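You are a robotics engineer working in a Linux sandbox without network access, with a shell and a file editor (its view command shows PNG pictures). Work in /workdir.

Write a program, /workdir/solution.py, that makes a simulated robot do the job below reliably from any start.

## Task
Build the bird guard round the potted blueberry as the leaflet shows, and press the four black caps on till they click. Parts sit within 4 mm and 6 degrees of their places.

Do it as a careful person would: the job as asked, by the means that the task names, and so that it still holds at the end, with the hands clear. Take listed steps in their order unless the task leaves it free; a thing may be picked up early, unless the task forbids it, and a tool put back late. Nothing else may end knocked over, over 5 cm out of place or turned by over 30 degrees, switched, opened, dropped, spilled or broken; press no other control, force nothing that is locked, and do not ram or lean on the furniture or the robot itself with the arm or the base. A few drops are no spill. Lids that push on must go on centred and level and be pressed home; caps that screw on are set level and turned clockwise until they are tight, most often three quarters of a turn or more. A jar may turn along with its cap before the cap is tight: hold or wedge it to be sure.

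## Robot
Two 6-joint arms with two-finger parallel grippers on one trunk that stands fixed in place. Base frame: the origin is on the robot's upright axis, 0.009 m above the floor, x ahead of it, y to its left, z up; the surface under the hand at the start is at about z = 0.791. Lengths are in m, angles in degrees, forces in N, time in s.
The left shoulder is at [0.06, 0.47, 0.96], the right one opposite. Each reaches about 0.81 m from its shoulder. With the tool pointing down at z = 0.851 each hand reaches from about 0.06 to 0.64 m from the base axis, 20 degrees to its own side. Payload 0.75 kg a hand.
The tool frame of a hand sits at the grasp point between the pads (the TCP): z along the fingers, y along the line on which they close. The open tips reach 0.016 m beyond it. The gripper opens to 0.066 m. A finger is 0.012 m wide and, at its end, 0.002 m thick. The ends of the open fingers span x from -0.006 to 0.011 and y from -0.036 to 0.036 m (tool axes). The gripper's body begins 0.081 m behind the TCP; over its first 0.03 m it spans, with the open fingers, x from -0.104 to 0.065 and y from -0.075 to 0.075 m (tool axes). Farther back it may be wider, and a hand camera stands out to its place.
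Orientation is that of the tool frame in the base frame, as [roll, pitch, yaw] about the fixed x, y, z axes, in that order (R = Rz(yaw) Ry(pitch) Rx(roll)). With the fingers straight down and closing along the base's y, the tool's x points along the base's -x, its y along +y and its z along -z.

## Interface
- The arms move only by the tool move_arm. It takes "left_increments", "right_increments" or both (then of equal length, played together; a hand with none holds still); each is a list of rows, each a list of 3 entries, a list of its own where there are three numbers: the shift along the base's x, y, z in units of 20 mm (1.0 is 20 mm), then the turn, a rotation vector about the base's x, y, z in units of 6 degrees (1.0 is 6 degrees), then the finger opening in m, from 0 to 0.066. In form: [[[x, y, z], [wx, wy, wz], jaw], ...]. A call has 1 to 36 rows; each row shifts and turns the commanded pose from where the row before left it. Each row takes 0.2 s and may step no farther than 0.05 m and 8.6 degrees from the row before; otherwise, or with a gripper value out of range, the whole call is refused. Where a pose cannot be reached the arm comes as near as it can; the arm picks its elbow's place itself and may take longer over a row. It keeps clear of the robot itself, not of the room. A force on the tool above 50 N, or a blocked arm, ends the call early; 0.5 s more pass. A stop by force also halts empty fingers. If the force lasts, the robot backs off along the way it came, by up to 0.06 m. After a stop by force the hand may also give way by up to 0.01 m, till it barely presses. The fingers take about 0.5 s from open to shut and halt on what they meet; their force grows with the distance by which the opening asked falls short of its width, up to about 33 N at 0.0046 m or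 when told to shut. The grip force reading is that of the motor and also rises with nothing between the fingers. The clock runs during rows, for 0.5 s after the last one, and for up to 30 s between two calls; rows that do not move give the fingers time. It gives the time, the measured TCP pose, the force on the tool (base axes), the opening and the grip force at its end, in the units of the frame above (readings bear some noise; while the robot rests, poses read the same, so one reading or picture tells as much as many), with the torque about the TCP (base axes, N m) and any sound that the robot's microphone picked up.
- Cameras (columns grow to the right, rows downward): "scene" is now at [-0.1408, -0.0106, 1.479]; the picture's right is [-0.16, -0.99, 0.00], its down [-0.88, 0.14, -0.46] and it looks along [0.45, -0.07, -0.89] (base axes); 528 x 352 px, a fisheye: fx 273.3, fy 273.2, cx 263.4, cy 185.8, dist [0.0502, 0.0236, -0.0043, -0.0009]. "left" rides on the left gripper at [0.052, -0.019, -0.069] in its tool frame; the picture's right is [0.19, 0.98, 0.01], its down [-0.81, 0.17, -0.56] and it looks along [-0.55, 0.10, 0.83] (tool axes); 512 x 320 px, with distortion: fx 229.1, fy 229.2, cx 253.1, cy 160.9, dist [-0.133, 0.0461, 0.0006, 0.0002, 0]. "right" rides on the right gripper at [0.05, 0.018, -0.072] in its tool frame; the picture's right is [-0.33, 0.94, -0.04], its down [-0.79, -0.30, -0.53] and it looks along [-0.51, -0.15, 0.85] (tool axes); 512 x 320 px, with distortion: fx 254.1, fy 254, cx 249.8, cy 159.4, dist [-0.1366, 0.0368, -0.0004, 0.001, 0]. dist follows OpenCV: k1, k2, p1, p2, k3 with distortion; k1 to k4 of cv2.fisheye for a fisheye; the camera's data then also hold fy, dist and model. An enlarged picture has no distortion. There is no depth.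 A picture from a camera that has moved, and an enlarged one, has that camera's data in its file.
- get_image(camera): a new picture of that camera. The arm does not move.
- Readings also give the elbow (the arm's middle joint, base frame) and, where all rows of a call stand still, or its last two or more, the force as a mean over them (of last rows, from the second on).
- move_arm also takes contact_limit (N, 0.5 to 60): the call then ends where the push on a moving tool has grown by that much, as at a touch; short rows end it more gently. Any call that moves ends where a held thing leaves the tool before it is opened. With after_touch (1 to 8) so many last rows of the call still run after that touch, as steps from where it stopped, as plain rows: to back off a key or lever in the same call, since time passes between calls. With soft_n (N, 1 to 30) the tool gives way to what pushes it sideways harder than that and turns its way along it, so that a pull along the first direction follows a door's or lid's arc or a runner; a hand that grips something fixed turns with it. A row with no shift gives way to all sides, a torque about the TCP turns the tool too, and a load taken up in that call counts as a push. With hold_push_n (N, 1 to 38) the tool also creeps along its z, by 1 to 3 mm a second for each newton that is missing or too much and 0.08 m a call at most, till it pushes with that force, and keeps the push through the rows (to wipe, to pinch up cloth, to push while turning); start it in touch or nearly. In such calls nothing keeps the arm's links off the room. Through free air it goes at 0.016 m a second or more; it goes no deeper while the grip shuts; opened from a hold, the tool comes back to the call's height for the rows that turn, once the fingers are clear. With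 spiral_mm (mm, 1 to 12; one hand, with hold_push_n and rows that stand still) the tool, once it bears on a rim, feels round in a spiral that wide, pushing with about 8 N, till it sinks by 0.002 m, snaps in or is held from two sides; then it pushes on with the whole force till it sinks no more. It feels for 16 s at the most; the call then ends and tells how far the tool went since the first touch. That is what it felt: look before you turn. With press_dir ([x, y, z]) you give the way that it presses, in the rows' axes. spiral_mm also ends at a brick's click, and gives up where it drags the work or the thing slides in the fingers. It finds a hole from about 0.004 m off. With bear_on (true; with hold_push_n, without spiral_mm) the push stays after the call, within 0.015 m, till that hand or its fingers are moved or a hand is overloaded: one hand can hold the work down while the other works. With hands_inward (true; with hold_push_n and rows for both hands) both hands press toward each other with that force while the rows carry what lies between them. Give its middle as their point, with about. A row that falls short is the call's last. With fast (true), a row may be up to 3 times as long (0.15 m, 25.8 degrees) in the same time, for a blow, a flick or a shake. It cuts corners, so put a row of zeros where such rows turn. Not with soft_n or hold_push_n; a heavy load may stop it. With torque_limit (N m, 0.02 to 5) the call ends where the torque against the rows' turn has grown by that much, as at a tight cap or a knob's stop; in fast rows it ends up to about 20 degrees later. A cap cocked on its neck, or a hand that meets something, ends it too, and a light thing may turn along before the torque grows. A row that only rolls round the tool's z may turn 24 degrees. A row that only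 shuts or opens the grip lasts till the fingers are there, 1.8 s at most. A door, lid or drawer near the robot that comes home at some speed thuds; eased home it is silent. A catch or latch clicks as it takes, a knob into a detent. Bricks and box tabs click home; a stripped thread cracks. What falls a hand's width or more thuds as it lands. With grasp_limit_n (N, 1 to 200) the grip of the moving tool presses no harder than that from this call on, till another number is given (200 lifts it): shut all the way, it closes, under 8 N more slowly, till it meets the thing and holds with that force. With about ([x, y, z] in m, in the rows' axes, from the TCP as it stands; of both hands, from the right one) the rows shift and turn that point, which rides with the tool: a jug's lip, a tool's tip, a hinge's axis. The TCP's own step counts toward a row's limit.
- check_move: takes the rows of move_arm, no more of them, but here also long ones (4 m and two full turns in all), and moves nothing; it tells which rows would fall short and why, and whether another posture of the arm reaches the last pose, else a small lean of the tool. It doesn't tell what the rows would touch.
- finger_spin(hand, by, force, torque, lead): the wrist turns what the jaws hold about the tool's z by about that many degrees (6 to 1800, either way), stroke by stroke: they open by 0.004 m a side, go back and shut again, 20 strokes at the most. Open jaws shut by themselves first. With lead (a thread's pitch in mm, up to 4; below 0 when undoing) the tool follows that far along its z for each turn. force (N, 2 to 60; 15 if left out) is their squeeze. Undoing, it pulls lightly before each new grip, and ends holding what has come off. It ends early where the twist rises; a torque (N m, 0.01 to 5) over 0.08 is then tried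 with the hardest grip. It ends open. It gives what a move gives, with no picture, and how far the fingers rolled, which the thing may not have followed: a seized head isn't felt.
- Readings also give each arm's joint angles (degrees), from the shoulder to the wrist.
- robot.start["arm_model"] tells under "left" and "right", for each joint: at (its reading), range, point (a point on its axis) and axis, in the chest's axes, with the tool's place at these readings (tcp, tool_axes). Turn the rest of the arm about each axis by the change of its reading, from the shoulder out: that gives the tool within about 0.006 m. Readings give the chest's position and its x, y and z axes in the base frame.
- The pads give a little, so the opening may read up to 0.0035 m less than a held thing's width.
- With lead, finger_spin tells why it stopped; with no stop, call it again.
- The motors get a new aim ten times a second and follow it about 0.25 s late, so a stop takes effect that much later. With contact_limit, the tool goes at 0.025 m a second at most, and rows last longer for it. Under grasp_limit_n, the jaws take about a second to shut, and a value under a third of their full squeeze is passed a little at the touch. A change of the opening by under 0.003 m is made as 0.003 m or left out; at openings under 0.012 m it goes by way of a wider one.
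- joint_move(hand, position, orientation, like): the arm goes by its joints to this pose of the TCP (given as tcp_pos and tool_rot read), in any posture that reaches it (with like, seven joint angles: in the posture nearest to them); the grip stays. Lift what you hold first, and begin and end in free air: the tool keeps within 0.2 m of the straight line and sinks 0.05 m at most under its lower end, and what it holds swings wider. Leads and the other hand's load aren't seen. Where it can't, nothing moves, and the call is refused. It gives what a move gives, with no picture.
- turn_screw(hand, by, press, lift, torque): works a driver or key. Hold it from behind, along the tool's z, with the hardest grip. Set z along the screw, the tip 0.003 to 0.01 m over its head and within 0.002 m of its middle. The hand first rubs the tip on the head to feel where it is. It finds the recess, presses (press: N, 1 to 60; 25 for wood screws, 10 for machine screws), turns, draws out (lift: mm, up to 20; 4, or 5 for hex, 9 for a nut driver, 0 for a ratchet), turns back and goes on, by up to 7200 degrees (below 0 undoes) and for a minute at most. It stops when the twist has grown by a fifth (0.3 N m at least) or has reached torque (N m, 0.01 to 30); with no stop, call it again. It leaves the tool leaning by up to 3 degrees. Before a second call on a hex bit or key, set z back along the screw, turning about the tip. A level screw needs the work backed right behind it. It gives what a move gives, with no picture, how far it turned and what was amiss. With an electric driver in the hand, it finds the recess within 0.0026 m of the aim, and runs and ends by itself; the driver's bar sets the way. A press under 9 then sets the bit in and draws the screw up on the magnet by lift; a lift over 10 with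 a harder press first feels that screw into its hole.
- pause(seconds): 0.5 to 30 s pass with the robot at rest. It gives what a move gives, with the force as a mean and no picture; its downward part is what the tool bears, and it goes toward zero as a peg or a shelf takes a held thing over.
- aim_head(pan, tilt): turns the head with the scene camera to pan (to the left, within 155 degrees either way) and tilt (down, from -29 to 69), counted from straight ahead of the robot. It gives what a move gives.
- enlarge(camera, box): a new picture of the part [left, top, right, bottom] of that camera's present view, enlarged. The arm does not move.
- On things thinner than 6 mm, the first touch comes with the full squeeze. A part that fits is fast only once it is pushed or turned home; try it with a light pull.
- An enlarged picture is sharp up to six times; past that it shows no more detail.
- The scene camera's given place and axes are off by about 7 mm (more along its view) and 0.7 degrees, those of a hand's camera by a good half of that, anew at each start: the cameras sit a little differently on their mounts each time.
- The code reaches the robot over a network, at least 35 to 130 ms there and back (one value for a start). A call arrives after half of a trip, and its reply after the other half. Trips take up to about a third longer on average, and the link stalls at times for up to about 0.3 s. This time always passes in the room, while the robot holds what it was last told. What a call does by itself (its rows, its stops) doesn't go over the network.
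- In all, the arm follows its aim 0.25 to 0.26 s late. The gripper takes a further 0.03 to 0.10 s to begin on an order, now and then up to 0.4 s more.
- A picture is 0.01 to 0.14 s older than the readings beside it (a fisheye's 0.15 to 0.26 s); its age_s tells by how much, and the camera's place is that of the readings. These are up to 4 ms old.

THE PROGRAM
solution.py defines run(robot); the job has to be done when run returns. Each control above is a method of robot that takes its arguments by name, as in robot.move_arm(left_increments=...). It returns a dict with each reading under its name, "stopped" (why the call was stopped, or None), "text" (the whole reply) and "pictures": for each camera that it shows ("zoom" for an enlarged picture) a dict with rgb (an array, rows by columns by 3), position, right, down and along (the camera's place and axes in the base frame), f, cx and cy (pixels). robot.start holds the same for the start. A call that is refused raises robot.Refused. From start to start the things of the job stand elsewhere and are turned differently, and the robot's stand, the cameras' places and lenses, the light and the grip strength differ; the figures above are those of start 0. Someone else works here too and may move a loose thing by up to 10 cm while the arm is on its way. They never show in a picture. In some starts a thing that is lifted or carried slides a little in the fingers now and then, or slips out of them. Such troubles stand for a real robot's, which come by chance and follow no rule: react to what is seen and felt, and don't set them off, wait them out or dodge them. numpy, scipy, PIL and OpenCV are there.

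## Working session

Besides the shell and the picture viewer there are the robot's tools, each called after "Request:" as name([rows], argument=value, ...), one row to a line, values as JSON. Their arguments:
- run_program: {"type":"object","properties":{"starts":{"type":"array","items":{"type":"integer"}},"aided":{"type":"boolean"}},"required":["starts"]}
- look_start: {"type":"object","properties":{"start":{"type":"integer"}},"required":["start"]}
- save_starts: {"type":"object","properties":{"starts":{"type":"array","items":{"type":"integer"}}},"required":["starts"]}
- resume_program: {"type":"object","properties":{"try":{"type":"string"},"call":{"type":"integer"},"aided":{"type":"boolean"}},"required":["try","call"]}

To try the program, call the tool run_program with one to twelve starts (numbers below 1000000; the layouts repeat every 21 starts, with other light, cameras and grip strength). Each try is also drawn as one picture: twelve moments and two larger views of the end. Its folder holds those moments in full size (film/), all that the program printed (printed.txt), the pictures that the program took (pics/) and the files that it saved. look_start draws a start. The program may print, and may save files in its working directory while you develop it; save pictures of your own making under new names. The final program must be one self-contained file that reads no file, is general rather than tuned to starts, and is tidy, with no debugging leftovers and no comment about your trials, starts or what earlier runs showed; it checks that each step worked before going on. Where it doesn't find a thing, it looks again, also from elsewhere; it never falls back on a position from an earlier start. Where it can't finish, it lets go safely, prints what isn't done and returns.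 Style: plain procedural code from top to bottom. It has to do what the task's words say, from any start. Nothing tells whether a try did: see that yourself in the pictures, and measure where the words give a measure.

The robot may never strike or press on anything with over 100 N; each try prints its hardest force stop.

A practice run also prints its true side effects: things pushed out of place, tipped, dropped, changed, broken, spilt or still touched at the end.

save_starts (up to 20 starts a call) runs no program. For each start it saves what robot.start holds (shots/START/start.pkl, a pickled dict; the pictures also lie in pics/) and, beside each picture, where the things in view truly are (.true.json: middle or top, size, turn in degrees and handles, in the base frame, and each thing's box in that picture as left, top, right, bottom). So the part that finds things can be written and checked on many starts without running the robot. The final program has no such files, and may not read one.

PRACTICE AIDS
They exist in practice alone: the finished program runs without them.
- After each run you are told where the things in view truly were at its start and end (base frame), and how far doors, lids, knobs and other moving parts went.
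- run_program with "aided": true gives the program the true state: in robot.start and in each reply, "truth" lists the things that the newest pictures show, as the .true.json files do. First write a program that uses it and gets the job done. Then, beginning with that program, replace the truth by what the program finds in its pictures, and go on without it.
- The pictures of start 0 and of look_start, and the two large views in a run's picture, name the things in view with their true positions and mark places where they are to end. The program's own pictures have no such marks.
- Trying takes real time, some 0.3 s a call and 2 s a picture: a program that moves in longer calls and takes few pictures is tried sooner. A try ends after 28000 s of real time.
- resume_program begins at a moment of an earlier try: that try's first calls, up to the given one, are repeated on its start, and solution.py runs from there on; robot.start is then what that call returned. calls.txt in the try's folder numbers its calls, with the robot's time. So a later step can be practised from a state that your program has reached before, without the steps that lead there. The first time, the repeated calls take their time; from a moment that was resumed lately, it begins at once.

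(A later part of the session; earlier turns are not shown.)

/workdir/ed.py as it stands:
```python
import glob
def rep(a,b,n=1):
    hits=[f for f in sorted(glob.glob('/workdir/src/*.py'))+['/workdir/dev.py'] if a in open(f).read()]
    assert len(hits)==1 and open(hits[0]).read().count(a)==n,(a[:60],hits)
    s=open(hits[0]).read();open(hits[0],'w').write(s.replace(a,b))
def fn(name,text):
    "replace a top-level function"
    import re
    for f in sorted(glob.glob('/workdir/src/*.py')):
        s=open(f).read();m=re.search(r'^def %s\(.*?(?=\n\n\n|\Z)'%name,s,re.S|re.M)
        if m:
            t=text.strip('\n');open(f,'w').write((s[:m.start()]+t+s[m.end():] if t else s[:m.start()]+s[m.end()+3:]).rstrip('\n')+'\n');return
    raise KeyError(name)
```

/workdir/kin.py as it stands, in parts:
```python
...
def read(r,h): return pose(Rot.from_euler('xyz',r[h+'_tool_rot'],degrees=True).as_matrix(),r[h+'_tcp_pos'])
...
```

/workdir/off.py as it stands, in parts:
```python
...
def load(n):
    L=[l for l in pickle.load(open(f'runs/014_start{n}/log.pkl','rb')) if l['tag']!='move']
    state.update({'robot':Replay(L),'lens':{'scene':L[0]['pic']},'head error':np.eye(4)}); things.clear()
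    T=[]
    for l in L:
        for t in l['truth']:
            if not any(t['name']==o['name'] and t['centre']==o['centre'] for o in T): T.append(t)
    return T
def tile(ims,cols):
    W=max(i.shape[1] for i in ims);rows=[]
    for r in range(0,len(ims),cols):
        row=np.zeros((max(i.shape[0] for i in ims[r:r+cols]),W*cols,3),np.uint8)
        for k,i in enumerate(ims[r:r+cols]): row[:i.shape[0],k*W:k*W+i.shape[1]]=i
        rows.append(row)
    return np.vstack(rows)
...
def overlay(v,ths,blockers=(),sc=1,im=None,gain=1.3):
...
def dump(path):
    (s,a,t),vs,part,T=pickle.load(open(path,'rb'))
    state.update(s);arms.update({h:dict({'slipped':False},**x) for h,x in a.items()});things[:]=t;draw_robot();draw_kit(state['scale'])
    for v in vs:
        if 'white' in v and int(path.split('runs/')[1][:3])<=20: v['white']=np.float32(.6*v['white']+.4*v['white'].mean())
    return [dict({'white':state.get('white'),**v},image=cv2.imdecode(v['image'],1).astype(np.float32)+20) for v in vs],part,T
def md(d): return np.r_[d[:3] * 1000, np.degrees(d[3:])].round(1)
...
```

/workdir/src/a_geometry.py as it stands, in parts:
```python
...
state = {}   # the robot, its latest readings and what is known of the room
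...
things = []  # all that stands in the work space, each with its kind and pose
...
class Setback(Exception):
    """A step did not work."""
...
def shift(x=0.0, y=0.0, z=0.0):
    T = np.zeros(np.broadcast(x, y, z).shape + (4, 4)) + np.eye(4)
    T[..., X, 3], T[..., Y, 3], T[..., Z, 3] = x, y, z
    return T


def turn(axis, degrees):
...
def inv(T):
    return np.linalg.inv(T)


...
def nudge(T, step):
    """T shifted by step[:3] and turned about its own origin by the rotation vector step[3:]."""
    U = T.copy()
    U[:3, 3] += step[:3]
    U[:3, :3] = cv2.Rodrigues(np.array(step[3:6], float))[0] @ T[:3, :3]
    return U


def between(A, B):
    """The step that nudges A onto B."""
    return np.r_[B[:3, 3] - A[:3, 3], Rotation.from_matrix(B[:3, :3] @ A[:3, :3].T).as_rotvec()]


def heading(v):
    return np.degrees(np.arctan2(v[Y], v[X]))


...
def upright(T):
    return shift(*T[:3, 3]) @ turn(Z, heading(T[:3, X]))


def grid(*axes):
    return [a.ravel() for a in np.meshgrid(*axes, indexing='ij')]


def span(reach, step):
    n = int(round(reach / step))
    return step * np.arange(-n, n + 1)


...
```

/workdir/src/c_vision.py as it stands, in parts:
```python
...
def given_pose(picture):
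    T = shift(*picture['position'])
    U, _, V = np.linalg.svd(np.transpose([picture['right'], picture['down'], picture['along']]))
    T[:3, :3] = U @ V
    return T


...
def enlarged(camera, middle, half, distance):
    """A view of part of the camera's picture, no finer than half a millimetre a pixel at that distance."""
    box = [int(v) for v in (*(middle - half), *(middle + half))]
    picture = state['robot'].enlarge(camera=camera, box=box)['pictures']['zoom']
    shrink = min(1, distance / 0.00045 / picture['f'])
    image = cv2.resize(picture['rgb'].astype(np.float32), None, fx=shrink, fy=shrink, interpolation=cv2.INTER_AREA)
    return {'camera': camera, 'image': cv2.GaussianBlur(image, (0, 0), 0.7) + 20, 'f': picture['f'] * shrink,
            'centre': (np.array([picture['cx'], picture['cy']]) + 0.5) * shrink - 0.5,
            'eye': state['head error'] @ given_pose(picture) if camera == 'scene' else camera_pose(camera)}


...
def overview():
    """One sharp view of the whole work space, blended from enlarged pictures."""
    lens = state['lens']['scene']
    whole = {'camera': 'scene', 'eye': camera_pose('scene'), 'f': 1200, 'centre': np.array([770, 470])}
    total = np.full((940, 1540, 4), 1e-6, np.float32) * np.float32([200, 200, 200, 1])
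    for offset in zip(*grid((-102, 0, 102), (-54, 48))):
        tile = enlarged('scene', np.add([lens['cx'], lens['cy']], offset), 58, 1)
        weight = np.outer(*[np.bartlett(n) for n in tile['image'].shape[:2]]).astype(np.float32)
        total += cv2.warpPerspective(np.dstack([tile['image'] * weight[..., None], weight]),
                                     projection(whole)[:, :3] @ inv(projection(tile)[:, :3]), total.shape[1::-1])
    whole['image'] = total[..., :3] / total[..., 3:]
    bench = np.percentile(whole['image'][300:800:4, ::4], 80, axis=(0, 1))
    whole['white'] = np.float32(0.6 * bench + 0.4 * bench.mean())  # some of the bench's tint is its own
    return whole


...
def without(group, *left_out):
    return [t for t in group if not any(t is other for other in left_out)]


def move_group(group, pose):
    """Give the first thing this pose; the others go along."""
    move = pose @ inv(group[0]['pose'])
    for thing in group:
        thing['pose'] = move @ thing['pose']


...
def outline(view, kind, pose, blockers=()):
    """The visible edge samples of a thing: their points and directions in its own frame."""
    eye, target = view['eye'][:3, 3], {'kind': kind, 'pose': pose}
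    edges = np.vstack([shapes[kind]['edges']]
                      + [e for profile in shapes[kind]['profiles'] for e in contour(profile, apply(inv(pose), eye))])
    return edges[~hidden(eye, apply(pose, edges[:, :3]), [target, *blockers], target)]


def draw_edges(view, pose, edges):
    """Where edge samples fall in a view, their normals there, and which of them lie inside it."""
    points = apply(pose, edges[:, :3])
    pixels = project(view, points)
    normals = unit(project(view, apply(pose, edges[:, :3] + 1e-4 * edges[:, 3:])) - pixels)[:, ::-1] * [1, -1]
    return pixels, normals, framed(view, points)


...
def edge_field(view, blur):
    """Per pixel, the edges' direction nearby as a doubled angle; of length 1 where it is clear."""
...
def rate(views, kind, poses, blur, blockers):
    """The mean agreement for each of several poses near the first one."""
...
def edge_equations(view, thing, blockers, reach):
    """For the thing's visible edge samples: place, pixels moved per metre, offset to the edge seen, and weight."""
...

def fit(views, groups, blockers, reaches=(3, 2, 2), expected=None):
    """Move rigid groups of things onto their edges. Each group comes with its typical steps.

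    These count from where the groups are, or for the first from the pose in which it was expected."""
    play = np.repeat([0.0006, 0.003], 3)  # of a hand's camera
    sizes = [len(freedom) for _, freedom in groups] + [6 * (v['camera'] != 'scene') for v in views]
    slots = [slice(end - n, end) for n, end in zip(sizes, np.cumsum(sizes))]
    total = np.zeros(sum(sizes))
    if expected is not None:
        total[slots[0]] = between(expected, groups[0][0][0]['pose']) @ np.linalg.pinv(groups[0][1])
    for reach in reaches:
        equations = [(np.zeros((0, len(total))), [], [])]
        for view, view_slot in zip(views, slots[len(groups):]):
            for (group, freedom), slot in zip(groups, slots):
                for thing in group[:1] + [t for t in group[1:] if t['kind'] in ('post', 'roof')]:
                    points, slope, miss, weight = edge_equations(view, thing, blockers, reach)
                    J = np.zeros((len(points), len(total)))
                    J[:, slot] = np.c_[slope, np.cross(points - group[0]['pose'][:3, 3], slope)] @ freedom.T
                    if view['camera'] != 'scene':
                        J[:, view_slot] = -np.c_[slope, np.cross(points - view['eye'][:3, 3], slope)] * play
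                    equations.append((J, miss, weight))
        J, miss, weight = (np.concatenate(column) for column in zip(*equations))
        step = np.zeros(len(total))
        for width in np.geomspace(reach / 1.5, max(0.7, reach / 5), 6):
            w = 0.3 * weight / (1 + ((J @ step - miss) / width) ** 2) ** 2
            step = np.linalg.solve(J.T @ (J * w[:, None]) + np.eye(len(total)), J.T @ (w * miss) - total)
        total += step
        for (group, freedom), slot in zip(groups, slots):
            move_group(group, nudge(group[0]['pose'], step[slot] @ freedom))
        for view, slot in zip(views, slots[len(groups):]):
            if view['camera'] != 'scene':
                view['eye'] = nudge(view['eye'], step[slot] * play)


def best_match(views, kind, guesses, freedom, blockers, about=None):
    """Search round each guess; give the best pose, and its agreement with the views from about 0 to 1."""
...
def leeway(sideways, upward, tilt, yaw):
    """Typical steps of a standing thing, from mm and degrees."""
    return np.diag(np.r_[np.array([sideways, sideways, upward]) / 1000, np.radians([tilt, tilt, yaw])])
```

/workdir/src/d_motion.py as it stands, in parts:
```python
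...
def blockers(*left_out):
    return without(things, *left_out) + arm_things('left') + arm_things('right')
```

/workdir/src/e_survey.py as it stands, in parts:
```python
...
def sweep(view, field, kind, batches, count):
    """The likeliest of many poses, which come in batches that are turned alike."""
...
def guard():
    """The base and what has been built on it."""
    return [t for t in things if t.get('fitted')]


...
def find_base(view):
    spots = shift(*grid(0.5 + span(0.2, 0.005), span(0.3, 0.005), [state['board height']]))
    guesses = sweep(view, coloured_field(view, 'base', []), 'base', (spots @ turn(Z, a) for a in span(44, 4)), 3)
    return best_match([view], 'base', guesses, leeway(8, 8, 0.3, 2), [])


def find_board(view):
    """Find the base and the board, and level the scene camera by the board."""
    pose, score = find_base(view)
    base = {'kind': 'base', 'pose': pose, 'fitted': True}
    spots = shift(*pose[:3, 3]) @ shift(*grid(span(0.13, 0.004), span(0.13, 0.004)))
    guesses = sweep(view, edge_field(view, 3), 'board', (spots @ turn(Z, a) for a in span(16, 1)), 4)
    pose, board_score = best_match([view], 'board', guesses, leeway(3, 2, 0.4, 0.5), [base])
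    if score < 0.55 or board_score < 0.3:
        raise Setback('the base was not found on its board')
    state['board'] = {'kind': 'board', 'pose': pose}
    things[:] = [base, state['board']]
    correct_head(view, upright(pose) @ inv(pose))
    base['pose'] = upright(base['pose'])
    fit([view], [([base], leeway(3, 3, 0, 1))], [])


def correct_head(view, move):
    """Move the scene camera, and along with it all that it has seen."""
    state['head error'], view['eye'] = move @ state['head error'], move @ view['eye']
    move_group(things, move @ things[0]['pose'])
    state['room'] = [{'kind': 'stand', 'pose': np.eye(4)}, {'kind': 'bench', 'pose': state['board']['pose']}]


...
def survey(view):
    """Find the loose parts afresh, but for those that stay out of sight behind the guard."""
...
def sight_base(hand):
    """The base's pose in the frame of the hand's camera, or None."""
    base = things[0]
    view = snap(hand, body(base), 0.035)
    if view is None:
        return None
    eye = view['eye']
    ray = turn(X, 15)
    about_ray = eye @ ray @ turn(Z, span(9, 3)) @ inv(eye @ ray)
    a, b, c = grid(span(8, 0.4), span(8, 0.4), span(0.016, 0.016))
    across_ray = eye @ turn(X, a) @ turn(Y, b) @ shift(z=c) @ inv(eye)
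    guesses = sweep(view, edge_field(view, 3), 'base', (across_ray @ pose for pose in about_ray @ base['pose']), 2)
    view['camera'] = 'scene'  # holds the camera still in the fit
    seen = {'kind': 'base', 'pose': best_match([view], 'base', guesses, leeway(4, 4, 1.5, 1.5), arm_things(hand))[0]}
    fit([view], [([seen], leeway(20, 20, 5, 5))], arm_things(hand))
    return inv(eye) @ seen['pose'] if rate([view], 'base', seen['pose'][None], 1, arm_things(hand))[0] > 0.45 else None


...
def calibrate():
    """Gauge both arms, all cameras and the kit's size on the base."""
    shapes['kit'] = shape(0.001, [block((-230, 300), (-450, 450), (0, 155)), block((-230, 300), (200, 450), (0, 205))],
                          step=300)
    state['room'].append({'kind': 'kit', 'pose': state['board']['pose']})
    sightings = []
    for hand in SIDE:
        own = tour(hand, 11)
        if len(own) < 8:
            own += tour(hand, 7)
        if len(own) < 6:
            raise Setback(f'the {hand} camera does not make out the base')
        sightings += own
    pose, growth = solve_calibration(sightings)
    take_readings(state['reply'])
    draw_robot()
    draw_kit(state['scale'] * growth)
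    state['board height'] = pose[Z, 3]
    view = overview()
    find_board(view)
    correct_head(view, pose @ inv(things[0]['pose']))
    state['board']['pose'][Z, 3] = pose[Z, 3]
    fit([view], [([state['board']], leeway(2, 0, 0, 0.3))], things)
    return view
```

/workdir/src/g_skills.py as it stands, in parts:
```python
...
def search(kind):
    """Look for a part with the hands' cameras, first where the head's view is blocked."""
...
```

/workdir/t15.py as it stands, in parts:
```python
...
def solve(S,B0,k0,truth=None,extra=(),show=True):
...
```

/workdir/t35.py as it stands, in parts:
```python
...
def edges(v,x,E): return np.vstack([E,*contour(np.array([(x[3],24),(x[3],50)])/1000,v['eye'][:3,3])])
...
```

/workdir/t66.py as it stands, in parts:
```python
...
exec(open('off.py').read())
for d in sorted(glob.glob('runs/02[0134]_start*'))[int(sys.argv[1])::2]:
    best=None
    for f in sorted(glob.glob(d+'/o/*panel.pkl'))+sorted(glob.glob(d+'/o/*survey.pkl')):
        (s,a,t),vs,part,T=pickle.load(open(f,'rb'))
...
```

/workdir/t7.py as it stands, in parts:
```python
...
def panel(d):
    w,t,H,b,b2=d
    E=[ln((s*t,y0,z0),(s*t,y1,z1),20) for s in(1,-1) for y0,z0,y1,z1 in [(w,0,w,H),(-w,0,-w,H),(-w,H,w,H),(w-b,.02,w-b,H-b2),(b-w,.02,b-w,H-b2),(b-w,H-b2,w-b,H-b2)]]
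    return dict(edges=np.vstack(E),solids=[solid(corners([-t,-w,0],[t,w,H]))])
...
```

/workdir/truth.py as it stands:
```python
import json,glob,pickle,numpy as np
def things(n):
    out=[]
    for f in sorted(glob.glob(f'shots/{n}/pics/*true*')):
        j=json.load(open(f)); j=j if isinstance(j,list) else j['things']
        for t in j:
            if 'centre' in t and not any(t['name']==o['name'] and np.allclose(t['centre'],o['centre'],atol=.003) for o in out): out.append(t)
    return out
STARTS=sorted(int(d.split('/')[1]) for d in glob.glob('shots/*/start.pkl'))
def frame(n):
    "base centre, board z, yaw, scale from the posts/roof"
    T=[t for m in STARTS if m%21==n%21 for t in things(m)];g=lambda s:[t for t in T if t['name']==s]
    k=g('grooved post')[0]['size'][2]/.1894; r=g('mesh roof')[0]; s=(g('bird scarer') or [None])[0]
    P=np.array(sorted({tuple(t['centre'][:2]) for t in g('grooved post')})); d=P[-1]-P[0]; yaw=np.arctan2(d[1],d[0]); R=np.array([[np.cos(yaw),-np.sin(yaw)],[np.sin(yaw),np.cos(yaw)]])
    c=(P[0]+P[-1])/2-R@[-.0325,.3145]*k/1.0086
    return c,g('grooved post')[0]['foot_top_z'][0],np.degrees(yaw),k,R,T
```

```bash
cd /workdir && sort /tmp/a0 /tmp/a1 > /tmp/ref.txt && python3 - <<'EOF'
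from ed import *
fn('fit','''def fit(views, groups, blockers, reaches=(3, 2, 2), expected=None):
    """Move rigid groups of things onto their edges. Each group comes with its typical steps, each view with its play.

    The steps count from where the groups are, or for the first from the pose in which it was expected."""
    sizes = [len(freedom) for _, freedom in groups] + [6] * len(views)
    slots = [slice(end - n, end) for n, end in zip(sizes, np.cumsum(sizes))]
    total = np.zeros(sum(sizes))
    if expected is not None:
        total[slots[0]] = between(expected, groups[0][0][0]['pose']) @ np.linalg.pinv(groups[0][1])
    for reach in reaches:
        equations = [(np.zeros((0, len(total))), [], [])]
        for view, view_slot in zip(views, slots[len(groups):]):
            for (group, freedom), slot in zip(groups, slots):
                for thing in group[:1] + [t for t in group[1:] if t['kind'] in ('post', 'roof')]:
                    points, slope, miss, weight = edge_equations(view, thing, blockers, reach)
                    J = np.zeros((len(points), len(total)))
                    J[:, slot] = np.c_[slope, np.cross(points - group[0]['pose'][:3, 3], slope)] @ freedom.T
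                    J[:, view_slot] = -np.c_[slope, np.cross(points - view['eye'][:3, 3], slope)] * view['play']
                    equations.append((J, miss, weight))
        J, miss, weight = (np.concatenate(column) for column in zip(*equations))
        step = np.zeros(len(total))
        for width in np.geomspace(reach / 1.5, max(0.7, reach / 5), 6):
            w = 0.3 * weight / (1 + ((J @ step - miss) / width) ** 2) ** 2
            step = np.linalg.solve(J.T @ (J * w[:, None]) + np.eye(len(total)), J.T @ (w * miss) - total)
        total += step
        for (group, freedom), slot in zip(groups, slots):
            move_group(group, nudge(group[0]['pose'], step[slot] @ freedom))
        for view, slot in zip(views, slots[len(groups):]):
            view['eye'] = nudge(view['eye'], step[slot] * view['play'])
''')
rep("""            'centre': (np.array([picture['cx'], picture['cy']]) + 0.5) * shrink - 0.5,
""","""            'centre': (np.array([picture['cx'], picture['cy']]) + 0.5) * shrink - 0.5,
            'play': np.repeat([0.0006, 0.003], 3) * (camera != 'scene'),
""")
rep("""'f': 1200, 'centre': np.array([770, 470])}""","""'f': 1200, 'centre': np.array([770, 470]), 'play': 0}""")
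rep("""    view['camera'] = 'scene'  # holds the camera still in the fit
""","""    view['play'] = 0
""")
s=open('off.py').read()
s=s.replace("{'white':state.get('white'),**v}","{'white':state.get('white'),'play':np.repeat([0.0006, 0.003], 3)*(v['camera']!='scene'),**v}")
open('off.py','w').write(s)
EOF
cat > t67.py <<'EOF'
"level the head on the first survey"
exec(open('off.py').read())
import re
ref={l.split()[0]:np.array(re.search(r'\[(.*?)\]',l).group(1).split(),float) for l in open('/tmp/ref.txt') if int(l.split()[1])>600}
E=[]
for d in sorted(ref)[int(sys.argv[1])::2]:
    f=sorted(glob.glob('runs/'+d+'/o/*survey.pkl'))[0];row=[]
    for kinds in(('post',),('post','board'),('post','roof'),('post','board','roof','saucer')):
        (v,),_,T=dump(f);e0=v['eye'];v['play']=np.repeat([.01,.015],3)
        fit([v],[([things[0]],leeway(0,0,0,0))]+[([t],leeway(5,0,0,2)) for t in things if t['kind'] in kinds],things,(5,4,3,2,2,2))
        B=things[0]['pose']@shift(z=.1);row.append(md(between(B,e0@inv(v['eye'])@B))-ref[d])
    print(d.ljust(12),ref[d][3:5],*[r[[2,3,4]] for r in row],flush=True);E.append(row)
print(np.mean(E,0),np.std(E,0))
EOF
(python3 t67.py 0 > /tmp/a0 2>&1 & python3 t67.py 1 > /tmp/a1 2>&1; wait); cat /tmp/a0 /tmp/a1
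```

```text
020_start0   [-0.2  0.1] [-0.1  0.1  0. ] [-1.8  0.2 -0.1] [0.  0.1 0. ] [-1.3  0.2 -0.1]
020_start14  [-0.1  0.1] [-1.2  0.1  0. ] [-3.   0.1 -0.2] [-1.3  0.1  0. ] [-2.9  0.1 -0.2]
020_start2   [-0.1  0.2] [-0.3  0.  -0.1] [-2.   0.1 -0.3] [-0.3  0.  -0.1] [-0.2  0.   0. ]
020_start4   [-0.6  0.3] [1.2 0.3 0.1] [0.6 0.3 0. ] [1.3 0.3 0.1] [0.8 0.3 0. ]
021_start22  [-0.3  0.2] [-0.7  0.1  0. ] [-1.5  0.2  0. ] [-0.8  0.1  0. ] [-1.4  0.2  0. ]
021_start30  [-0.7 -0.3] [1.2 0.7 0.2] [1.2 0.6 0.2] [0.9 0.7 0.2] [0.9 0.6 0.2]
021_start34  [ 0.1 -0. ] [ 0.1 -0.1  0.1] [-0.3 -0.1  0.1] [ 0.5 -0.1  0.1] [ 0.1 -0.1  0.1]
021_start41  [-1.  -0.4] [1.1 0.8 0.3] [1.5 0.8 0.2] [1.5 0.8 0.3] [1.6 0.8 0.2]
021_start49  [-0.9  0.2] [0.4 0.6 0.1] [0.4 0.6 0. ] [0.4 0.6 0. ] [0.4 0.5 0. ]
024_start43  [-0.4  0.2] [0.2 0.2 0.1] [-0.6  0.2  0. ] [0.3 0.2 0.1] [-0.3  0.2  0.1]
024_start54  [-0.3 -0.3] [0.7 0.3 0. ] [0.3 0.3 0. ] [0.7 0.3 0.1] [0.3 0.3 0.1]
024_start56  [-0. -0.] [-0.6  0.   0.1] [-2.7  0.  -0.1] [-0.6  0.   0.1] [-0.8  0.   0.1]
024_start61  [-0.5  0.3] [-0.1  0.3 -0.1] [-1.9  0.4 -0.2] [-0.2  0.3 -0.1] [-0.3  0.3  0. ]
[[-0.16 -0.38  0.15  0.26  0.06  0.11]
 [ 0.58 -0.51 -0.75  0.28 -0.03  0.11]
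 [-0.21 -0.35  0.18  0.26  0.06  0.11]
 [ 0.15 -0.39 -0.24  0.26  0.04  0.1 ]] [[0.73 0.35 0.73 0.27 0.11 0.16]
 [1.28 0.27 1.43 0.25 0.14 0.16]
 [0.78 0.35 0.79 0.27 0.11 0.16]
 [1.03 0.34 1.12 0.24 0.11 0.16]]
020_start13  [-0.2  0.2] [0.9 0.1 0. ] [0.5 0.1 0. ] [0.9 0.1 0. ] [2.3 0.1 0.2]
020_start18  [-0.5  0.1] [0.6 0.4 0.1] [-1.8  0.5 -0.1] [0.8 0.3 0.1] [-1.7  0.4 -0.1]
020_start31  [-0.5  0.3] [0.  0.3 0. ] [-2.2  0.4 -0.2] [0.1 0.3 0. ] [-0.8  0.3 -0.1]
020_start6   [-0.5  0.4] [-0.8  0.3 -0.1] [-2.8  0.4 -0.3] [-0.4  0.2  0. ] [-2.3  0.4 -0.2]
021_start24  [-0.6  0.2] [-0.1  0.4 -0.1] [-1.5  0.5 -0.1] [0.1 0.4 0. ] [-0.6  0.4  0. ]
021_start32  [-0.2  0.3] [-0.6  0.1  0. ] [-2.5  0.2 -0.2] [-0.5  0.1 -0.1] [-0.6  0.   0. ]
021_start37  [-0.9  0.7] [-0.3  0.5  0. ] [-1.4  0.6 -0.2] [ 0.5  0.5 -0.1] [-0.7  0.5 -0.2]
021_start46  [0.  0.1] [-0.2 -0.1  0. ] [-0.8 -0.   0. ] [-0.2 -0.1  0. ] [-0.9 -0.   0. ]
024_start42  [-0.2  0.1] [-0.8  0.1  0.1] [-3.   0.2 -0.1] [-0.7  0.1  0.1] [-1.9  0.1  0. ]
024_start44  [-0.7  0.2] [0.3 0.5 0.1] [-1.   0.5  0. ] [0.6 0.4 0.1] [-0.9  0.5  0. ]
024_start55  [-0.9 -0.3] [-0.2  0.8  0.2] [-1.   0.8  0.1] [0.7 0.7 0.3] [1.  0.7 0.3]
024_start57  [-0.2  0.1] [0.1 0.1 0. ] [-0.6  0.2 -0.1] [0.2 0.1 0. ] [0.1 0.1 0. ]
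024_start67  [-1.  -1.6] [1.4 1.1 1.2] [1.5 1.  1.2] [1.8 1.  1.2] [1.9 1.  1.2]
[[ 0.05 -0.39  0.02  0.35  0.12  0.18]
 [ 1.11 -0.68 -1.28  0.42  0.    0.25]
 [-0.17 -0.35  0.3   0.32  0.12  0.18]
 [ 0.38 -0.45 -0.39  0.35  0.08  0.18]] [[0.71 0.4  0.62 0.31 0.32 0.18]
 [1.15 0.41 1.23 0.27 0.36 0.2 ]
 [0.75 0.4  0.66 0.28 0.33 0.18]
 [1.21 0.44 1.34 0.28 0.35 0.18]]
```

```bash
cd /workdir && cat > t68.py <<'EOF'
exec(open('off.py').read())
for d in ['021_start30','021_start41','021_start49','024_start55','024_start67','021_start37','024_start44','021_start46'][int(sys.argv[1])::2]:
    d='runs/'+d
    (v,),_,T=dump(sorted(glob.glob(d+'/o/*survey.pkl'))[0]);B=things[0]['pose'];print(d,'head error',md(between(v['eye'],inv(state['head error'])@v['eye'])))
    for k in(0,1):
        b=dict(things[k]);s0=rate([v],b['kind'],b['pose'][None],1,blockers(things[k]))[0];fit([v],[([b],leeway(15,15,2,2))],blockers(things[k]),(4,3,2,2,2,2,2,2));print('  overview',b['kind'],md(between(things[k]['pose'],b['pose'])),'%.2f>%.2f'%(s0,rate([v],b['kind'],b['pose'][None],1,blockers(things[k]))[0]))
    m=0
    for f in sorted(glob.glob(d+'/o/*panel.pkl')):
        (s,a,t),vs,part,T=pickle.load(open(f,'rb'))
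        if not vs or vs[0]['camera']!='scene' or sum(bool(x.get('fitted')) and x['kind']=='post' for x in t)<4: continue
        vs,part,T=dump(f);v=vs[0];G=[t for t in guard() if t['kind'] in('base','post')]
        n=sum(draw_edges(v,t['pose'],outline(v,t['kind'],t['pose'],blockers(t)))[2].sum() for t in G)
        if n<600: continue
        out=[]
        for t in G:
            b=dict(t);fit([v],[([b],leeway(15,15,2,2) if t is G[0] else leeway(3,0,2,0))],without(blockers(t),state['board']),(4,3,2,2,2,2,2,2));out.append(md(between(t['pose'],b['pose']))[[0,1,2,3,4,5] if t is G[0] else [0,1,3,4]])
        print('  ',f[-14:-10],*out);m+=1
        if m>1: break
EOF
(python3 t68.py 0 > /tmp/a0 2>&1 & python3 t68.py 1 > /tmp/a1 2>&1; wait); cat /tmp/a0 /tmp/a1
```

```text
runs/021_start30 head error [  6.6 -12.1   5.7   0.3   0.3  -0.3]
  overview base [ 1.1 -0.2 -0.8 -0.6 -0.4 -0.1] 0.88>0.88
  overview board [ 2.8  2.5 -4.  -0.4 -0.4 -0.2] 0.77>0.80
   0316 [ 2.3 -0.1 -2.2 -0.5 -0.3 -0.4] [ 0.3 -0.5 -0.6  0. ] [-0.3  1.1  0.3 -0.2] [ 0.2 -0.6 -0.6 -0.4] [ 0.1 -1.8 -0.7  0. ]
runs/021_start49 head error [  9.2 -10.2  -3.6   0.5   0.4  -0.7]
  overview base [-0.4 -0.3  0.6 -0.8  0.2 -0.1] 0.89>0.90
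  overview board [ 2.   0.6 -2.8 -0.5 -0.2 -0.3] 0.77>0.81
   0293 [ 0.2 -0.6 -0.9 -0.6 -0.4 -0.3] [ 0.2  0.4 -0.8 -0.1] [ 0.4 -1.  -0.8  0.1] [ 0.3 -1.3 -0.7  0.2] [-0.2 -0.9 -0.8 -0.2]
runs/024_start67 head error [11.4 -9.3 19.2  0.6  0.9 -0.5]
  overview base [ 2.2 -0.5 -1.6 -1.  -1.6  0.2] 0.78>0.89
  overview board [-1.9 -1.4  2.   0.2  0.3  0.2] 0.72>0.70
   0352 [ 4.  -0.3 -2.1 -1.  -0.9 -0.2] [ 0.   0.9 -0.2  0.1] [-0.   0.3  0.1 -0.1] [-0.6  1.4  0.5 -0.6] [ 0.6 -0.2 -0.9 -0.1]
runs/024_start44 head error [-9.5 -8.8 -3.7  0.4  0.2  0.2]
  overview base [ 0.7 -0.5 -0.9 -0.8  0.2 -0.2] 0.84>0.86
  overview board [ 1.6  0.2 -3.4 -0.6  0.1 -0.3] 0.76>0.82
   0326 [ 0.3 -0.5 -0.9 -0.4  0.1 -0.2] [-0.3 -0.7 -0.6  0.4] [-0.2 -0.7 -0.7 -0.1] [ 0.  -0.2 -0.8  0.1] [ 0.2 -0.1 -0.6  0.3]
   0490 [ 0.1 -0.5 -0.7 -0.7  0.2 -0.3] [-0.  0.  0.  0.] [-0.2 -0.6 -0.7 -0.1] [-0.   0.2 -0.6  0.2] [-0.  -0.2 -0.4  0.4]
runs/021_start41 head error [  6.1 -15.4   1.1   0.7   0.7   0.2]
  overview base [ 1.8 -0.8 -1.7 -1.1 -0.4 -0.1] 0.85>0.88
  overview board [-0.4  0.7  0.3 -0.7 -0.1 -0. ] 0.66>0.77
   0383 [ 2.9 -1.1 -2.6 -1.   0.2 -0.3] [-0.5 -0.5 -1.1 -0.6] [ 0.1 -0.1 -0.8  0.3] [-0.4  0.2 -0.8  0.1] [ 0.  -0.2 -0.2 -0.3]
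runs/024_start55 head error [-4.1 -7.9  8.3  0.9  0.7  0.9]
  overview base [ 0.7 -0.5 -0.4 -1.  -0.3 -0.1] 0.84>0.87
  overview board [ 4.1  2.  -4.1 -0.5 -0.7 -0.2] 0.74>0.78
   0320 [-0.6 -0.6  0.7 -0.8 -0.1 -0.4] [ 0.1 -1.2 -1.  -0.3] [ 0.1 -0.5 -1.  -0.3] [0.2 1.2 0.2 0.4] [ 0.3 -0.8 -0.7  0.3]
runs/021_start37 head error [-18.1 -13.9   6.1   0.3   0.1  -0.4]
  overview base [-1.1 -0.4  0.8 -1.1  0.7 -0.1] 0.77>0.81
  overview board [ 0.   1.4 -0.6 -0.6  0.4 -0.4] 0.73>0.75
   0329 [ 0.3 -0.2 -0.4 -1.1  0.3 -0.7] [0.8 2.4 0.8 0.1] [ 0.7 -0.9 -0.8  0.8] [ 0.  -0.   0.1  0.2] [ 0.6 -1.  -0.3  0.4]
   0459 [-1.7  0.   2.2 -0.3  0.1 -0.2] [ 0.5  1.  -0.3  0.5] [ 0.7 -1.5 -0.9  0.7] [-0.  -1.1 -0.8 -0. ] [-0.1  1.5  0.3  0.3]
runs/021_start46 head error [-10.9  -3.8   7.7   0.3  -0.7  -0.3]
  overview base [-0.8 -0.   0.6  0.1  0.2  0. ] 0.90>0.90
  overview board [ 0.4 -0.7 -0.8  0.2  0.1  0.1] 0.72>0.75
   0303 [-3.   0.1  2.5  0.3  0.3  0.1] [0.1 0.1 0.1 0. ] [ 0.2  0.2  0.1 -0. ] [ 0.4  0.2  0.  -0. ] [ 0.2  0.3  0.1 -0. ]
```

```bash
cd /workdir && python3 - <<'EOF'
from ed import *
fn('find_board','''def find_board(view, gauged=None):
    """Find the base and correct the scene camera by it, to level or to its gauged pose. Then find the board."""
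    pose, _ = find_base(view)
    base = {'kind': 'base', 'pose': best_match([view], 'base', [pose], leeway(3, 3, 1, 1), [])[0], 'fitted': True}
    fit([view], [([base], leeway(15, 15, 2, 2))], [], (4, 3, 2, 2, 2, 2))
    if rate([view], 'base', base['pose'][None], 1, [])[0] < 0.55:
        raise Setback('the base was not found')
    pose = upright(base['pose']) if gauged is None else gauged
    view['eye'], base['pose'] = pose @ inv(base['pose']) @ view['eye'], pose
    spots = shift(*pose[:3, 3]) @ shift(*grid(span(0.13, 0.004), span(0.13, 0.004)))
    guesses = sweep(view, edge_field(view, 3), 'board', (spots @ turn(Z, a) for a in span(16, 1)), 4)
    pose, score = best_match([view], 'board', guesses, leeway(3, 0, 0, 0.5), [base])
    if score < 0.3:
        raise Setback('the board was not found')
    state['head error'] = view['eye'] @ inv(given_pose(state['lens']['scene']))
    state['board'], state['board height'] = {'kind': 'board', 'pose': pose, 'score': score}, pose[Z, 3]
    state['room'] = [{'kind': 'stand', 'pose': np.eye(4)}, {'kind': 'bench', 'pose': pose}]
    things[:] = [base, state['board']]
''')
import re
s=open('src/e_survey.py').read()
s=re.sub(r'def correct_head.*?\n\n\n','',s,1,flags=re.S)
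s=s.replace('''    state['board height'] = pose[Z, 3]
    view = overview()
    find_board(view)
    correct_head(view, pose @ inv(things[0]['pose']))
    state['board']['pose'][Z, 3] = pose[Z, 3]
    fit([view], [([state['board']], leeway(2, 0, 0, 0.3))], things)
''','''    state['board height'] = pose[Z, 3]
    view = overview()
    find_board(view, pose)
''')
open('src/e_survey.py','w').write(s)
EOF
cat > t69.py <<'EOF'
"new levelling on all first surveys; saves corrected worlds"
exec(open('off.py').read())
import re
ref={l.split()[0]:np.array(re.search(r'\[(.*?)\]',l).group(1).split(),float) for l in open('/tmp/ref.txt') if int(l.split()[1])>600}
OUT=[]
for d in sorted(glob.glob('runs/02[0134]_start*'))[int(sys.argv[1])::2]:
    f=sorted(glob.glob(d+'/o/*survey.pkl'))[:1]
    if not f: continue
    (v,),_,T=dump(f[0]);e0=v['eye'];B=things[0]['pose'];old=things[2:];b0=things[1]['pose']
    g=inv(state['head error'])@e0;state['lens']={'scene':{'position':g[:3,3],'right':g[:3,0],'down':g[:3,1],'along':g[:3,2]}}
    find_board(v,B);M=v['eye']@inv(e0);C=B@shift(z=.1)
    old=[dict(t,pose=M@t['pose']) for t in old];H=things+old
    # each side of the board and each holder
    P=state['board']['pose'];E=outline(v,'board',P,without(H,state['board']));E=E[draw_edges(v,P,E)[2]]
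    pts,slope,miss,w=edge_equations(v,state['board'],H,4);e=E[:,:3]/state['scale'];sl=slope@P[:3,:3];row=[]
    for ax,m in((0,(e[:,0]<-149)&(e[:,2]==0)),(0,(e[:,0]<-149)&(e[:,2]<0)),(0,(e[:,0]>149)),(1,e[:,1]>331.7),(1,e[:,1]<-331.7),(0,(e[:,2]>1)&(abs(E[:,4])>.5)),(1,(e[:,2]>1)&(abs(E[:,3])>.5))):
        m=m&(w>.3);row.append(1000*np.median(miss[m]/sl[m,ax]) if m.sum()>4 else np.nan)
    print(d[5:].ljust(12),(md(between(C,inv(M)@C))-ref[d[5:]])[2:5] if d[5:] in ref else '', 'board %.2f'%state['board']['score'],md(between(b0,P))[[0,1,5]],np.round(row,1),flush=True)
    OUT.append((f[0],v['eye'],P,row))
pickle.dump(OUT,open('/tmp/lev%s.pkl'%sys.argv[1],'wb'));print(np.nanmedian([o[3] for o in OUT],0))
EOF
(python3 t69.py 0 > /tmp/a0 2>&1 & python3 t69.py 1 > /tmp/a1 2>&1; wait); cat /tmp/a0 /tmp/a1
```

```text
020_start0   [-0.2  0.1  0. ] board 0.54 [-0.1 -0.  -0. ] [ 0.1  nan -0.6  nan  3.4  0.5 -0.1]
020_start13  [0.6 0.  0. ] board 0.48 [-0.4 -2.9 -0.1] [ 0.   nan -0.8  nan  0.2  0.7 -0.1]
020_start18  [0.1 0.  0. ] board 0.51 [ 0.  -0.4 -0.1] [-0.   nan -1.2  nan  0.2  0.6  0. ]
020_start31  [-0.1  0.1  0.1] board 0.51 [ 0.   2.4 -0. ] [ 0.   nan -0.4  nan -0.   0.7 -0.1]
020_start6   [-0.7  0.   0. ] board 0.48 [-0. -1. -0.] [ 0.   nan -0.5  nan  0.   1.1  0. ]
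021_start22  [-1.  0.  0.] board 0.51 [  3.  -38.4  -0.1] [ 0.   nan -0.6 -0.8  0.1 -0.3  0.1]
021_start30  [ 0.3  0.1 -0.1] board 0.49 [-0.2  1.5 -0.2] [-0.   nan -1.5  nan  0.2  0.7  0. ]
021_start34  [0.1 0.  0.1] board 0.51 [-0.1 -0.5  0. ] [ 0.   nan -0.4  nan  0.6  1.  -0.1]
021_start37  [-0.7 -0.2  0. ] board 0.47 [-0.5  1.8 -0.6] [ 0.   nan -0.5  nan -0.4  1.2  0. ]
021_start41  [-0.8 -0.1  0. ] board 0.52 [-2.2  2.2 -0.7] [-0.1  nan  2.7  nan  0.6  0.2  0.1]
021_start49  [0.2 0.  0. ] board 0.50 [-0.3 -0.4 -0.4] [-0.   nan -0.6  nan  nan  0.8  0. ]
023_start41   board 0.51 [-1.2  1.9 -0.6] [-0.   nan  2.8  nan  0.7  0.3  0.1]
024_start42  [-0.9 -0.1  0.1] board 0.55 [-0.  -0.1 -0.1] [-0.   nan -0.4  nan  3.4  0.9 -0. ]
024_start44  [-0.7 -0.1  0. ] board 0.48 [-0.6  3.1 -0.2] [ 0.   nan -1.1  nan  0.   1.3 -0.4]
024_start55  [-0.6 -0.1  0. ] board 0.46 [ 0.5  1.7 -0.5] [-0.   nan -0.7  nan  3.4  0.9 -0. ]
024_start57  [-0.2  0.   0. ] board 0.52 [ 0.   3.7 -0. ] [ 0.   nan -0.9  nan  0.1  1.2 -0.1]
024_start67  [0.8 0.  0. ] board 0.48 [-2.   3.4 -1.8] [-0.1  nan -0.7  nan  3.1  0.2 -0.1]
/workdir/t69.py:20: RuntimeWarning: All-NaN slice encountered
  pickle.dump(OUT,open('/tmp/lev%s.pkl'%sys.argv[1],'wb'));print(np.nanmedian([o[3] for o in OUT],0))
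[ 0.     nan -0.59 -0.77  0.19  0.74 -0.03]
020_start1    board 0.45 [-0.1 -1.1 -0.2] [ 0.   nan -0.9  nan  nan  0.8 -0. ]
020_start14  [-1.6 -0.1 -0.1] board 0.54 [-0.2  0.3 -0.1] [ 0.   nan -0.9  nan  0.9  1.3 -0.1]
020_start2   [-0.5  0.  -0.1] board 0.51 [-0. -0. -0.] [ 0.   nan -0.4  nan  1.7  1.  -0. ]
020_start4   [0.8 0.  0. ] board 0.54 [-0.2 -1.9 -0.2] [ 0.   nan -0.8  nan  0.3  0.8  0.1]
020_start7    board 0.54 [ 0.   0.5 -0.1] [ 0.   nan -0.5  nan -0.   0.7 -0.3]
021_start24  [-0.6  0.  -0.1] board 0.54 [-0.5  1.8 -0.2] [ 0.   nan -1.2  nan  0.2  0.6 -0.7]
021_start32  [-0.7 -0.2  0. ] board 0.53 [-0.3  0.1 -0.1] [ 0.   nan -0.6  nan  0.9  0.8  0. ]
021_start35   board 0.49 [-0.2  0.2 -0.1] [ 0.1  nan -0.9  nan  2.9  1.1 -0. ]
021_start40   board 0.48 [ 5.   2.2 -0. ] [ 0.   nan -0.8  nan  1.7  0.9 -0.1]
021_start46  [0.  0.1 0.1] board 0.55 [ 0.  -3.9 -0. ] [ 0.   nan -0.5  nan  1.4  1.2 -0.1]
023_start21   board 0.57 [ 0.1 -1.1 -0.2] [-0.   nan -0.5  nan  2.6  0.5 -0. ]
023_start46   board 0.57 [-0.3 -4.6 -0.1] [ 0.1  nan -0.4  nan  0.9  0.7  0.1]
024_start43  [0.4 0.  0.1] board 0.49 [ 0.1 -1.9 -0.1] [ 0.   nan -0.5  nan  4.   0.8 -0.1]
024_start54  [-0.3  0.  -0.1] board 0.48 [-1.1  3.2  0.3] [ 0.   nan -1.1  nan  0.   1.1  0. ]
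024_start56  [-0.8 -0.2  0.1] board 0.55 [-0.1  0.1 -0. ] [ 0.   nan -0.6  nan  3.4  0.9 -0. ]
024_start61  [-0.9  0.  -0.2] board 0.50 [-0.1 -1.3 -0.1] [-0.   nan -1.1  nan -0.   0.9 -0.1]
024_start70   board 0.46 [-0.4 -2.2 -0.2] [ 0.   nan -0.7  nan  0.   0.9 -0. ]
/workdir/t69.py:20: RuntimeWarning: All-NaN slice encountered
  pickle.dump(OUT,open('/tmp/lev%s.pkl'%sys.argv[1],'wb'));print(np.nanmedian([o[3] for o in OUT],0))
[ 0.02   nan -0.67   nan  0.88  0.86 -0.03]<stdin>:23: DeprecationWarning: 'count' is passed as positional argument
```

```bash
cd /workdir && cat > t70.py <<'EOF'
exec(open('off.py').read())
L=sum([pickle.load(open('/tmp/lev%d.pkl'%i,'rb')) for i in(0,1)],[]);ims=[]
for f,eye,P,row in sorted(L,key=lambda l:l[0]):
    (v,),_,T=dump(f);M=eye@inv(v['eye']);v['eye']=eye
    for t in things[2:]: t['pose']=M@t['pose']
    state['board']['pose']=P
    rel=lambda k:np.array(sorted([(inv(P)@t['pose'])[:3,3].tolist() for t in things if t['kind']==k]))/state['scale']
    print(f[5:-18],rel('base')[0,:2].round(1),round(heading((inv(P)@things[0]['pose'])[:3,0]),1),rel('post').mean(0).round(1),rel('panel').mean(0).round(1),rel('scarer')[0].round(1))
    if '021_start22' in f or '024_start43' in f: ims.append(overlay(v,things[:2],things,1)[230:850,60:1500])
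cv2.imwrite('v/a.jpg',tile(ims,1))
EOF
python3 t70.py
```

```text
020_start0 [37.7  2.6] 0.1 [  5.9 312.    0.5] [ 37.4 193.5   0.4] [  71.2 -118.5   -0.8]
020_start1 [37.5  2.9] 0.0 [  4.6 311.6   2.8] [ 42.4 197.4   1.8] [  72.4 -117.9   -2.1]
020_start13 [37.5  2.8] 0.1 [  6.3 312.2   0.8] [ 41.6 196.2   0.8] [  71.3 -117.8   -1. ]
020_start14 [37.7  2. ] 0.0 [  5.3 311.6   1.4] [ 40.7 196.    1.3] [  70.7 -118.8   -0.6]
020_start18 [37.3  2.7] 0.0 [  4.4 311.6   2.2] [ 41.3 197.    1.6] [  71.1 -118.2   -1.3]
020_start2 [37.8  2.2] 0.0 [  6.1 312.    0.7] [ 39.9 196.8   0.6] [  71.  -118.8   -0.4]
020_start31 [37.6 -0.8] 0.1 [  6.6 308.7   0.5] [ 43.4 193.6  -0.1] [  72.8 -122.    -2.4]
020_start4 [37.4  3.2] 0.1 [  5.4 312.1   2.1] [ 43.2 197.5   0.9] [  72.5 -117.3   -1.9]
020_start6 [37.8  2.8] 0.0 [  6.4 312.3   1. ] [ 42.9 197.2   0.3] [  73.4 -118.2   -2.7]
020_start7 [37.6  2.6] 0.1 [  5.3 311.4   1.1] [ 42.1 196.3   0.6] [  70.6 -118.2   -0.5]
021_start22 [37.5 39.2] 0.0 [  6.  348.8   0.8] [ 41.9 233.5   0.7] [ 71.3 -81.9  -1.2]
021_start24 [37.6 -0.4] 0.1 [  3.8 308.5   2.8] [ 40.8 196.3   2.4] [  71.5 -121.    -1.1]
021_start30 [37.4  2.6] 0.0 [  2.3 310.4   3.9] [ 40.3 196.8   3.1] [  70.6 -118.    -0.8]
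021_start32 [37.7  2.5] 0.1 [  5.  311.8   1.9] [ 41.1 196.6   1.5] [-162.9   95.8  -12.3]
021_start34 [37.8  2.7] 0.0 [  7.1 312.2  -0.8] [ 43.7 196.7  -0.9] [  70.7 -118.7   -0.3]
021_start35 [37.7  2. ] 0.0 [  4.7 311.6   2.2] [ 42.8 196.8   1.1] [  71.4 -118.9   -0.9]
021_start37 [37.7  1.9] 0.0 [  3.7 310.6   5.1] [ 41.5 196.2   3.3] [  74.1 -118.6   -3. ]
021_start40 [37.5  2.6] -0.0 [  0.1 308.6   2.7] [ 36.6 195.1   2.1] [  67.1 -119.2   -0. ]
021_start41 [39.8  2.8] 0.6 [ -0.9 310.7   7.3] [ 41.  196.3   5.4] [  73.2 -117.3   -0.6]
021_start46 [37.5  2.7] 0.0 [  7.9 312.7  -1.2] [ 44.3 196.8  -0.9] [  70.7 -118.    -0.5]
021_start49 [37.5  2.7] 0.1 [  3.9 311.    3.8] [ 42.5 197.4   2.1] [  72.5 -117.8   -2.4]
023_start21 [37.7  2.3] 0.1 [  5.4 311.9   1.5] [ 38.1 193.3   0.4] [  71.9 -118.6   -1.4]
023_start41 [39.7  2.8] 0.6 [ -0.7 310.8   7.1] [ 40.7 195.6   4.9] [  72.9 -117.2   -0.4]
023_start46 [37.7  3. ] 0.1 [  7.2 312.8  -1.1] [ 43.7 196.7  -0.8] [  70.3 -117.5    0. ]
024_start42 [37.6  2.3] 0.0 [  6.  312.    0.7] [ 38.3 193.4   0.3] [  71.8 -119.    -1.5]
024_start43 [37.6  2.7] 0.0 [  6.5 312.3   0.6] [ 43.8 197.2   0.2] [  72.5 -118.2   -2. ]
024_start44 [37.7 -1.2] 0.0 [  3.6 308.3   4.9] [ 41.1 194.3   3.8] [  71.  -121.6   -0.7]
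024_start54 [37.5 -1.1] 0.0 [  4.8 307.9   2.4] [ 46.1 193.7   1.9] [  69.1 -121.5    0.5]
024_start55 [37.5  2.1] 0.0 [  1.  309.8   5.5] [ 41.3 196.9   3.3] [  71.4 -118.5   -1.9]
024_start56 [37.8  2. ] 0.0 [  5.8 311.9   0.9] [ 42.4 195.8   0.8] [  71.2 -119.1   -0.5]
024_start57 [37.5 -1.3] 0.0 [  5.8 308.4   1. ] [ 42.8 193.1   0.6] [  70.8 -122.3   -0.7]
024_start61 [37.4  2.4] 0.1 [  4.9 311.5   2.4] [ 42.2 196.6   1.7] [  71.6 -118.2   -1.2]
024_start67 [41.6  4.3] 1.0 [ -4.  308.1   7.1] [ 38.7 197.3   4.8] [  75.3 -115.7   -1.5]
024_start70 [37.5  2.7] 0.1 [  6.5 312.5   0.9] [ 43.9 197.2   0.3] [  71.7 -117.8   -1.5]
```

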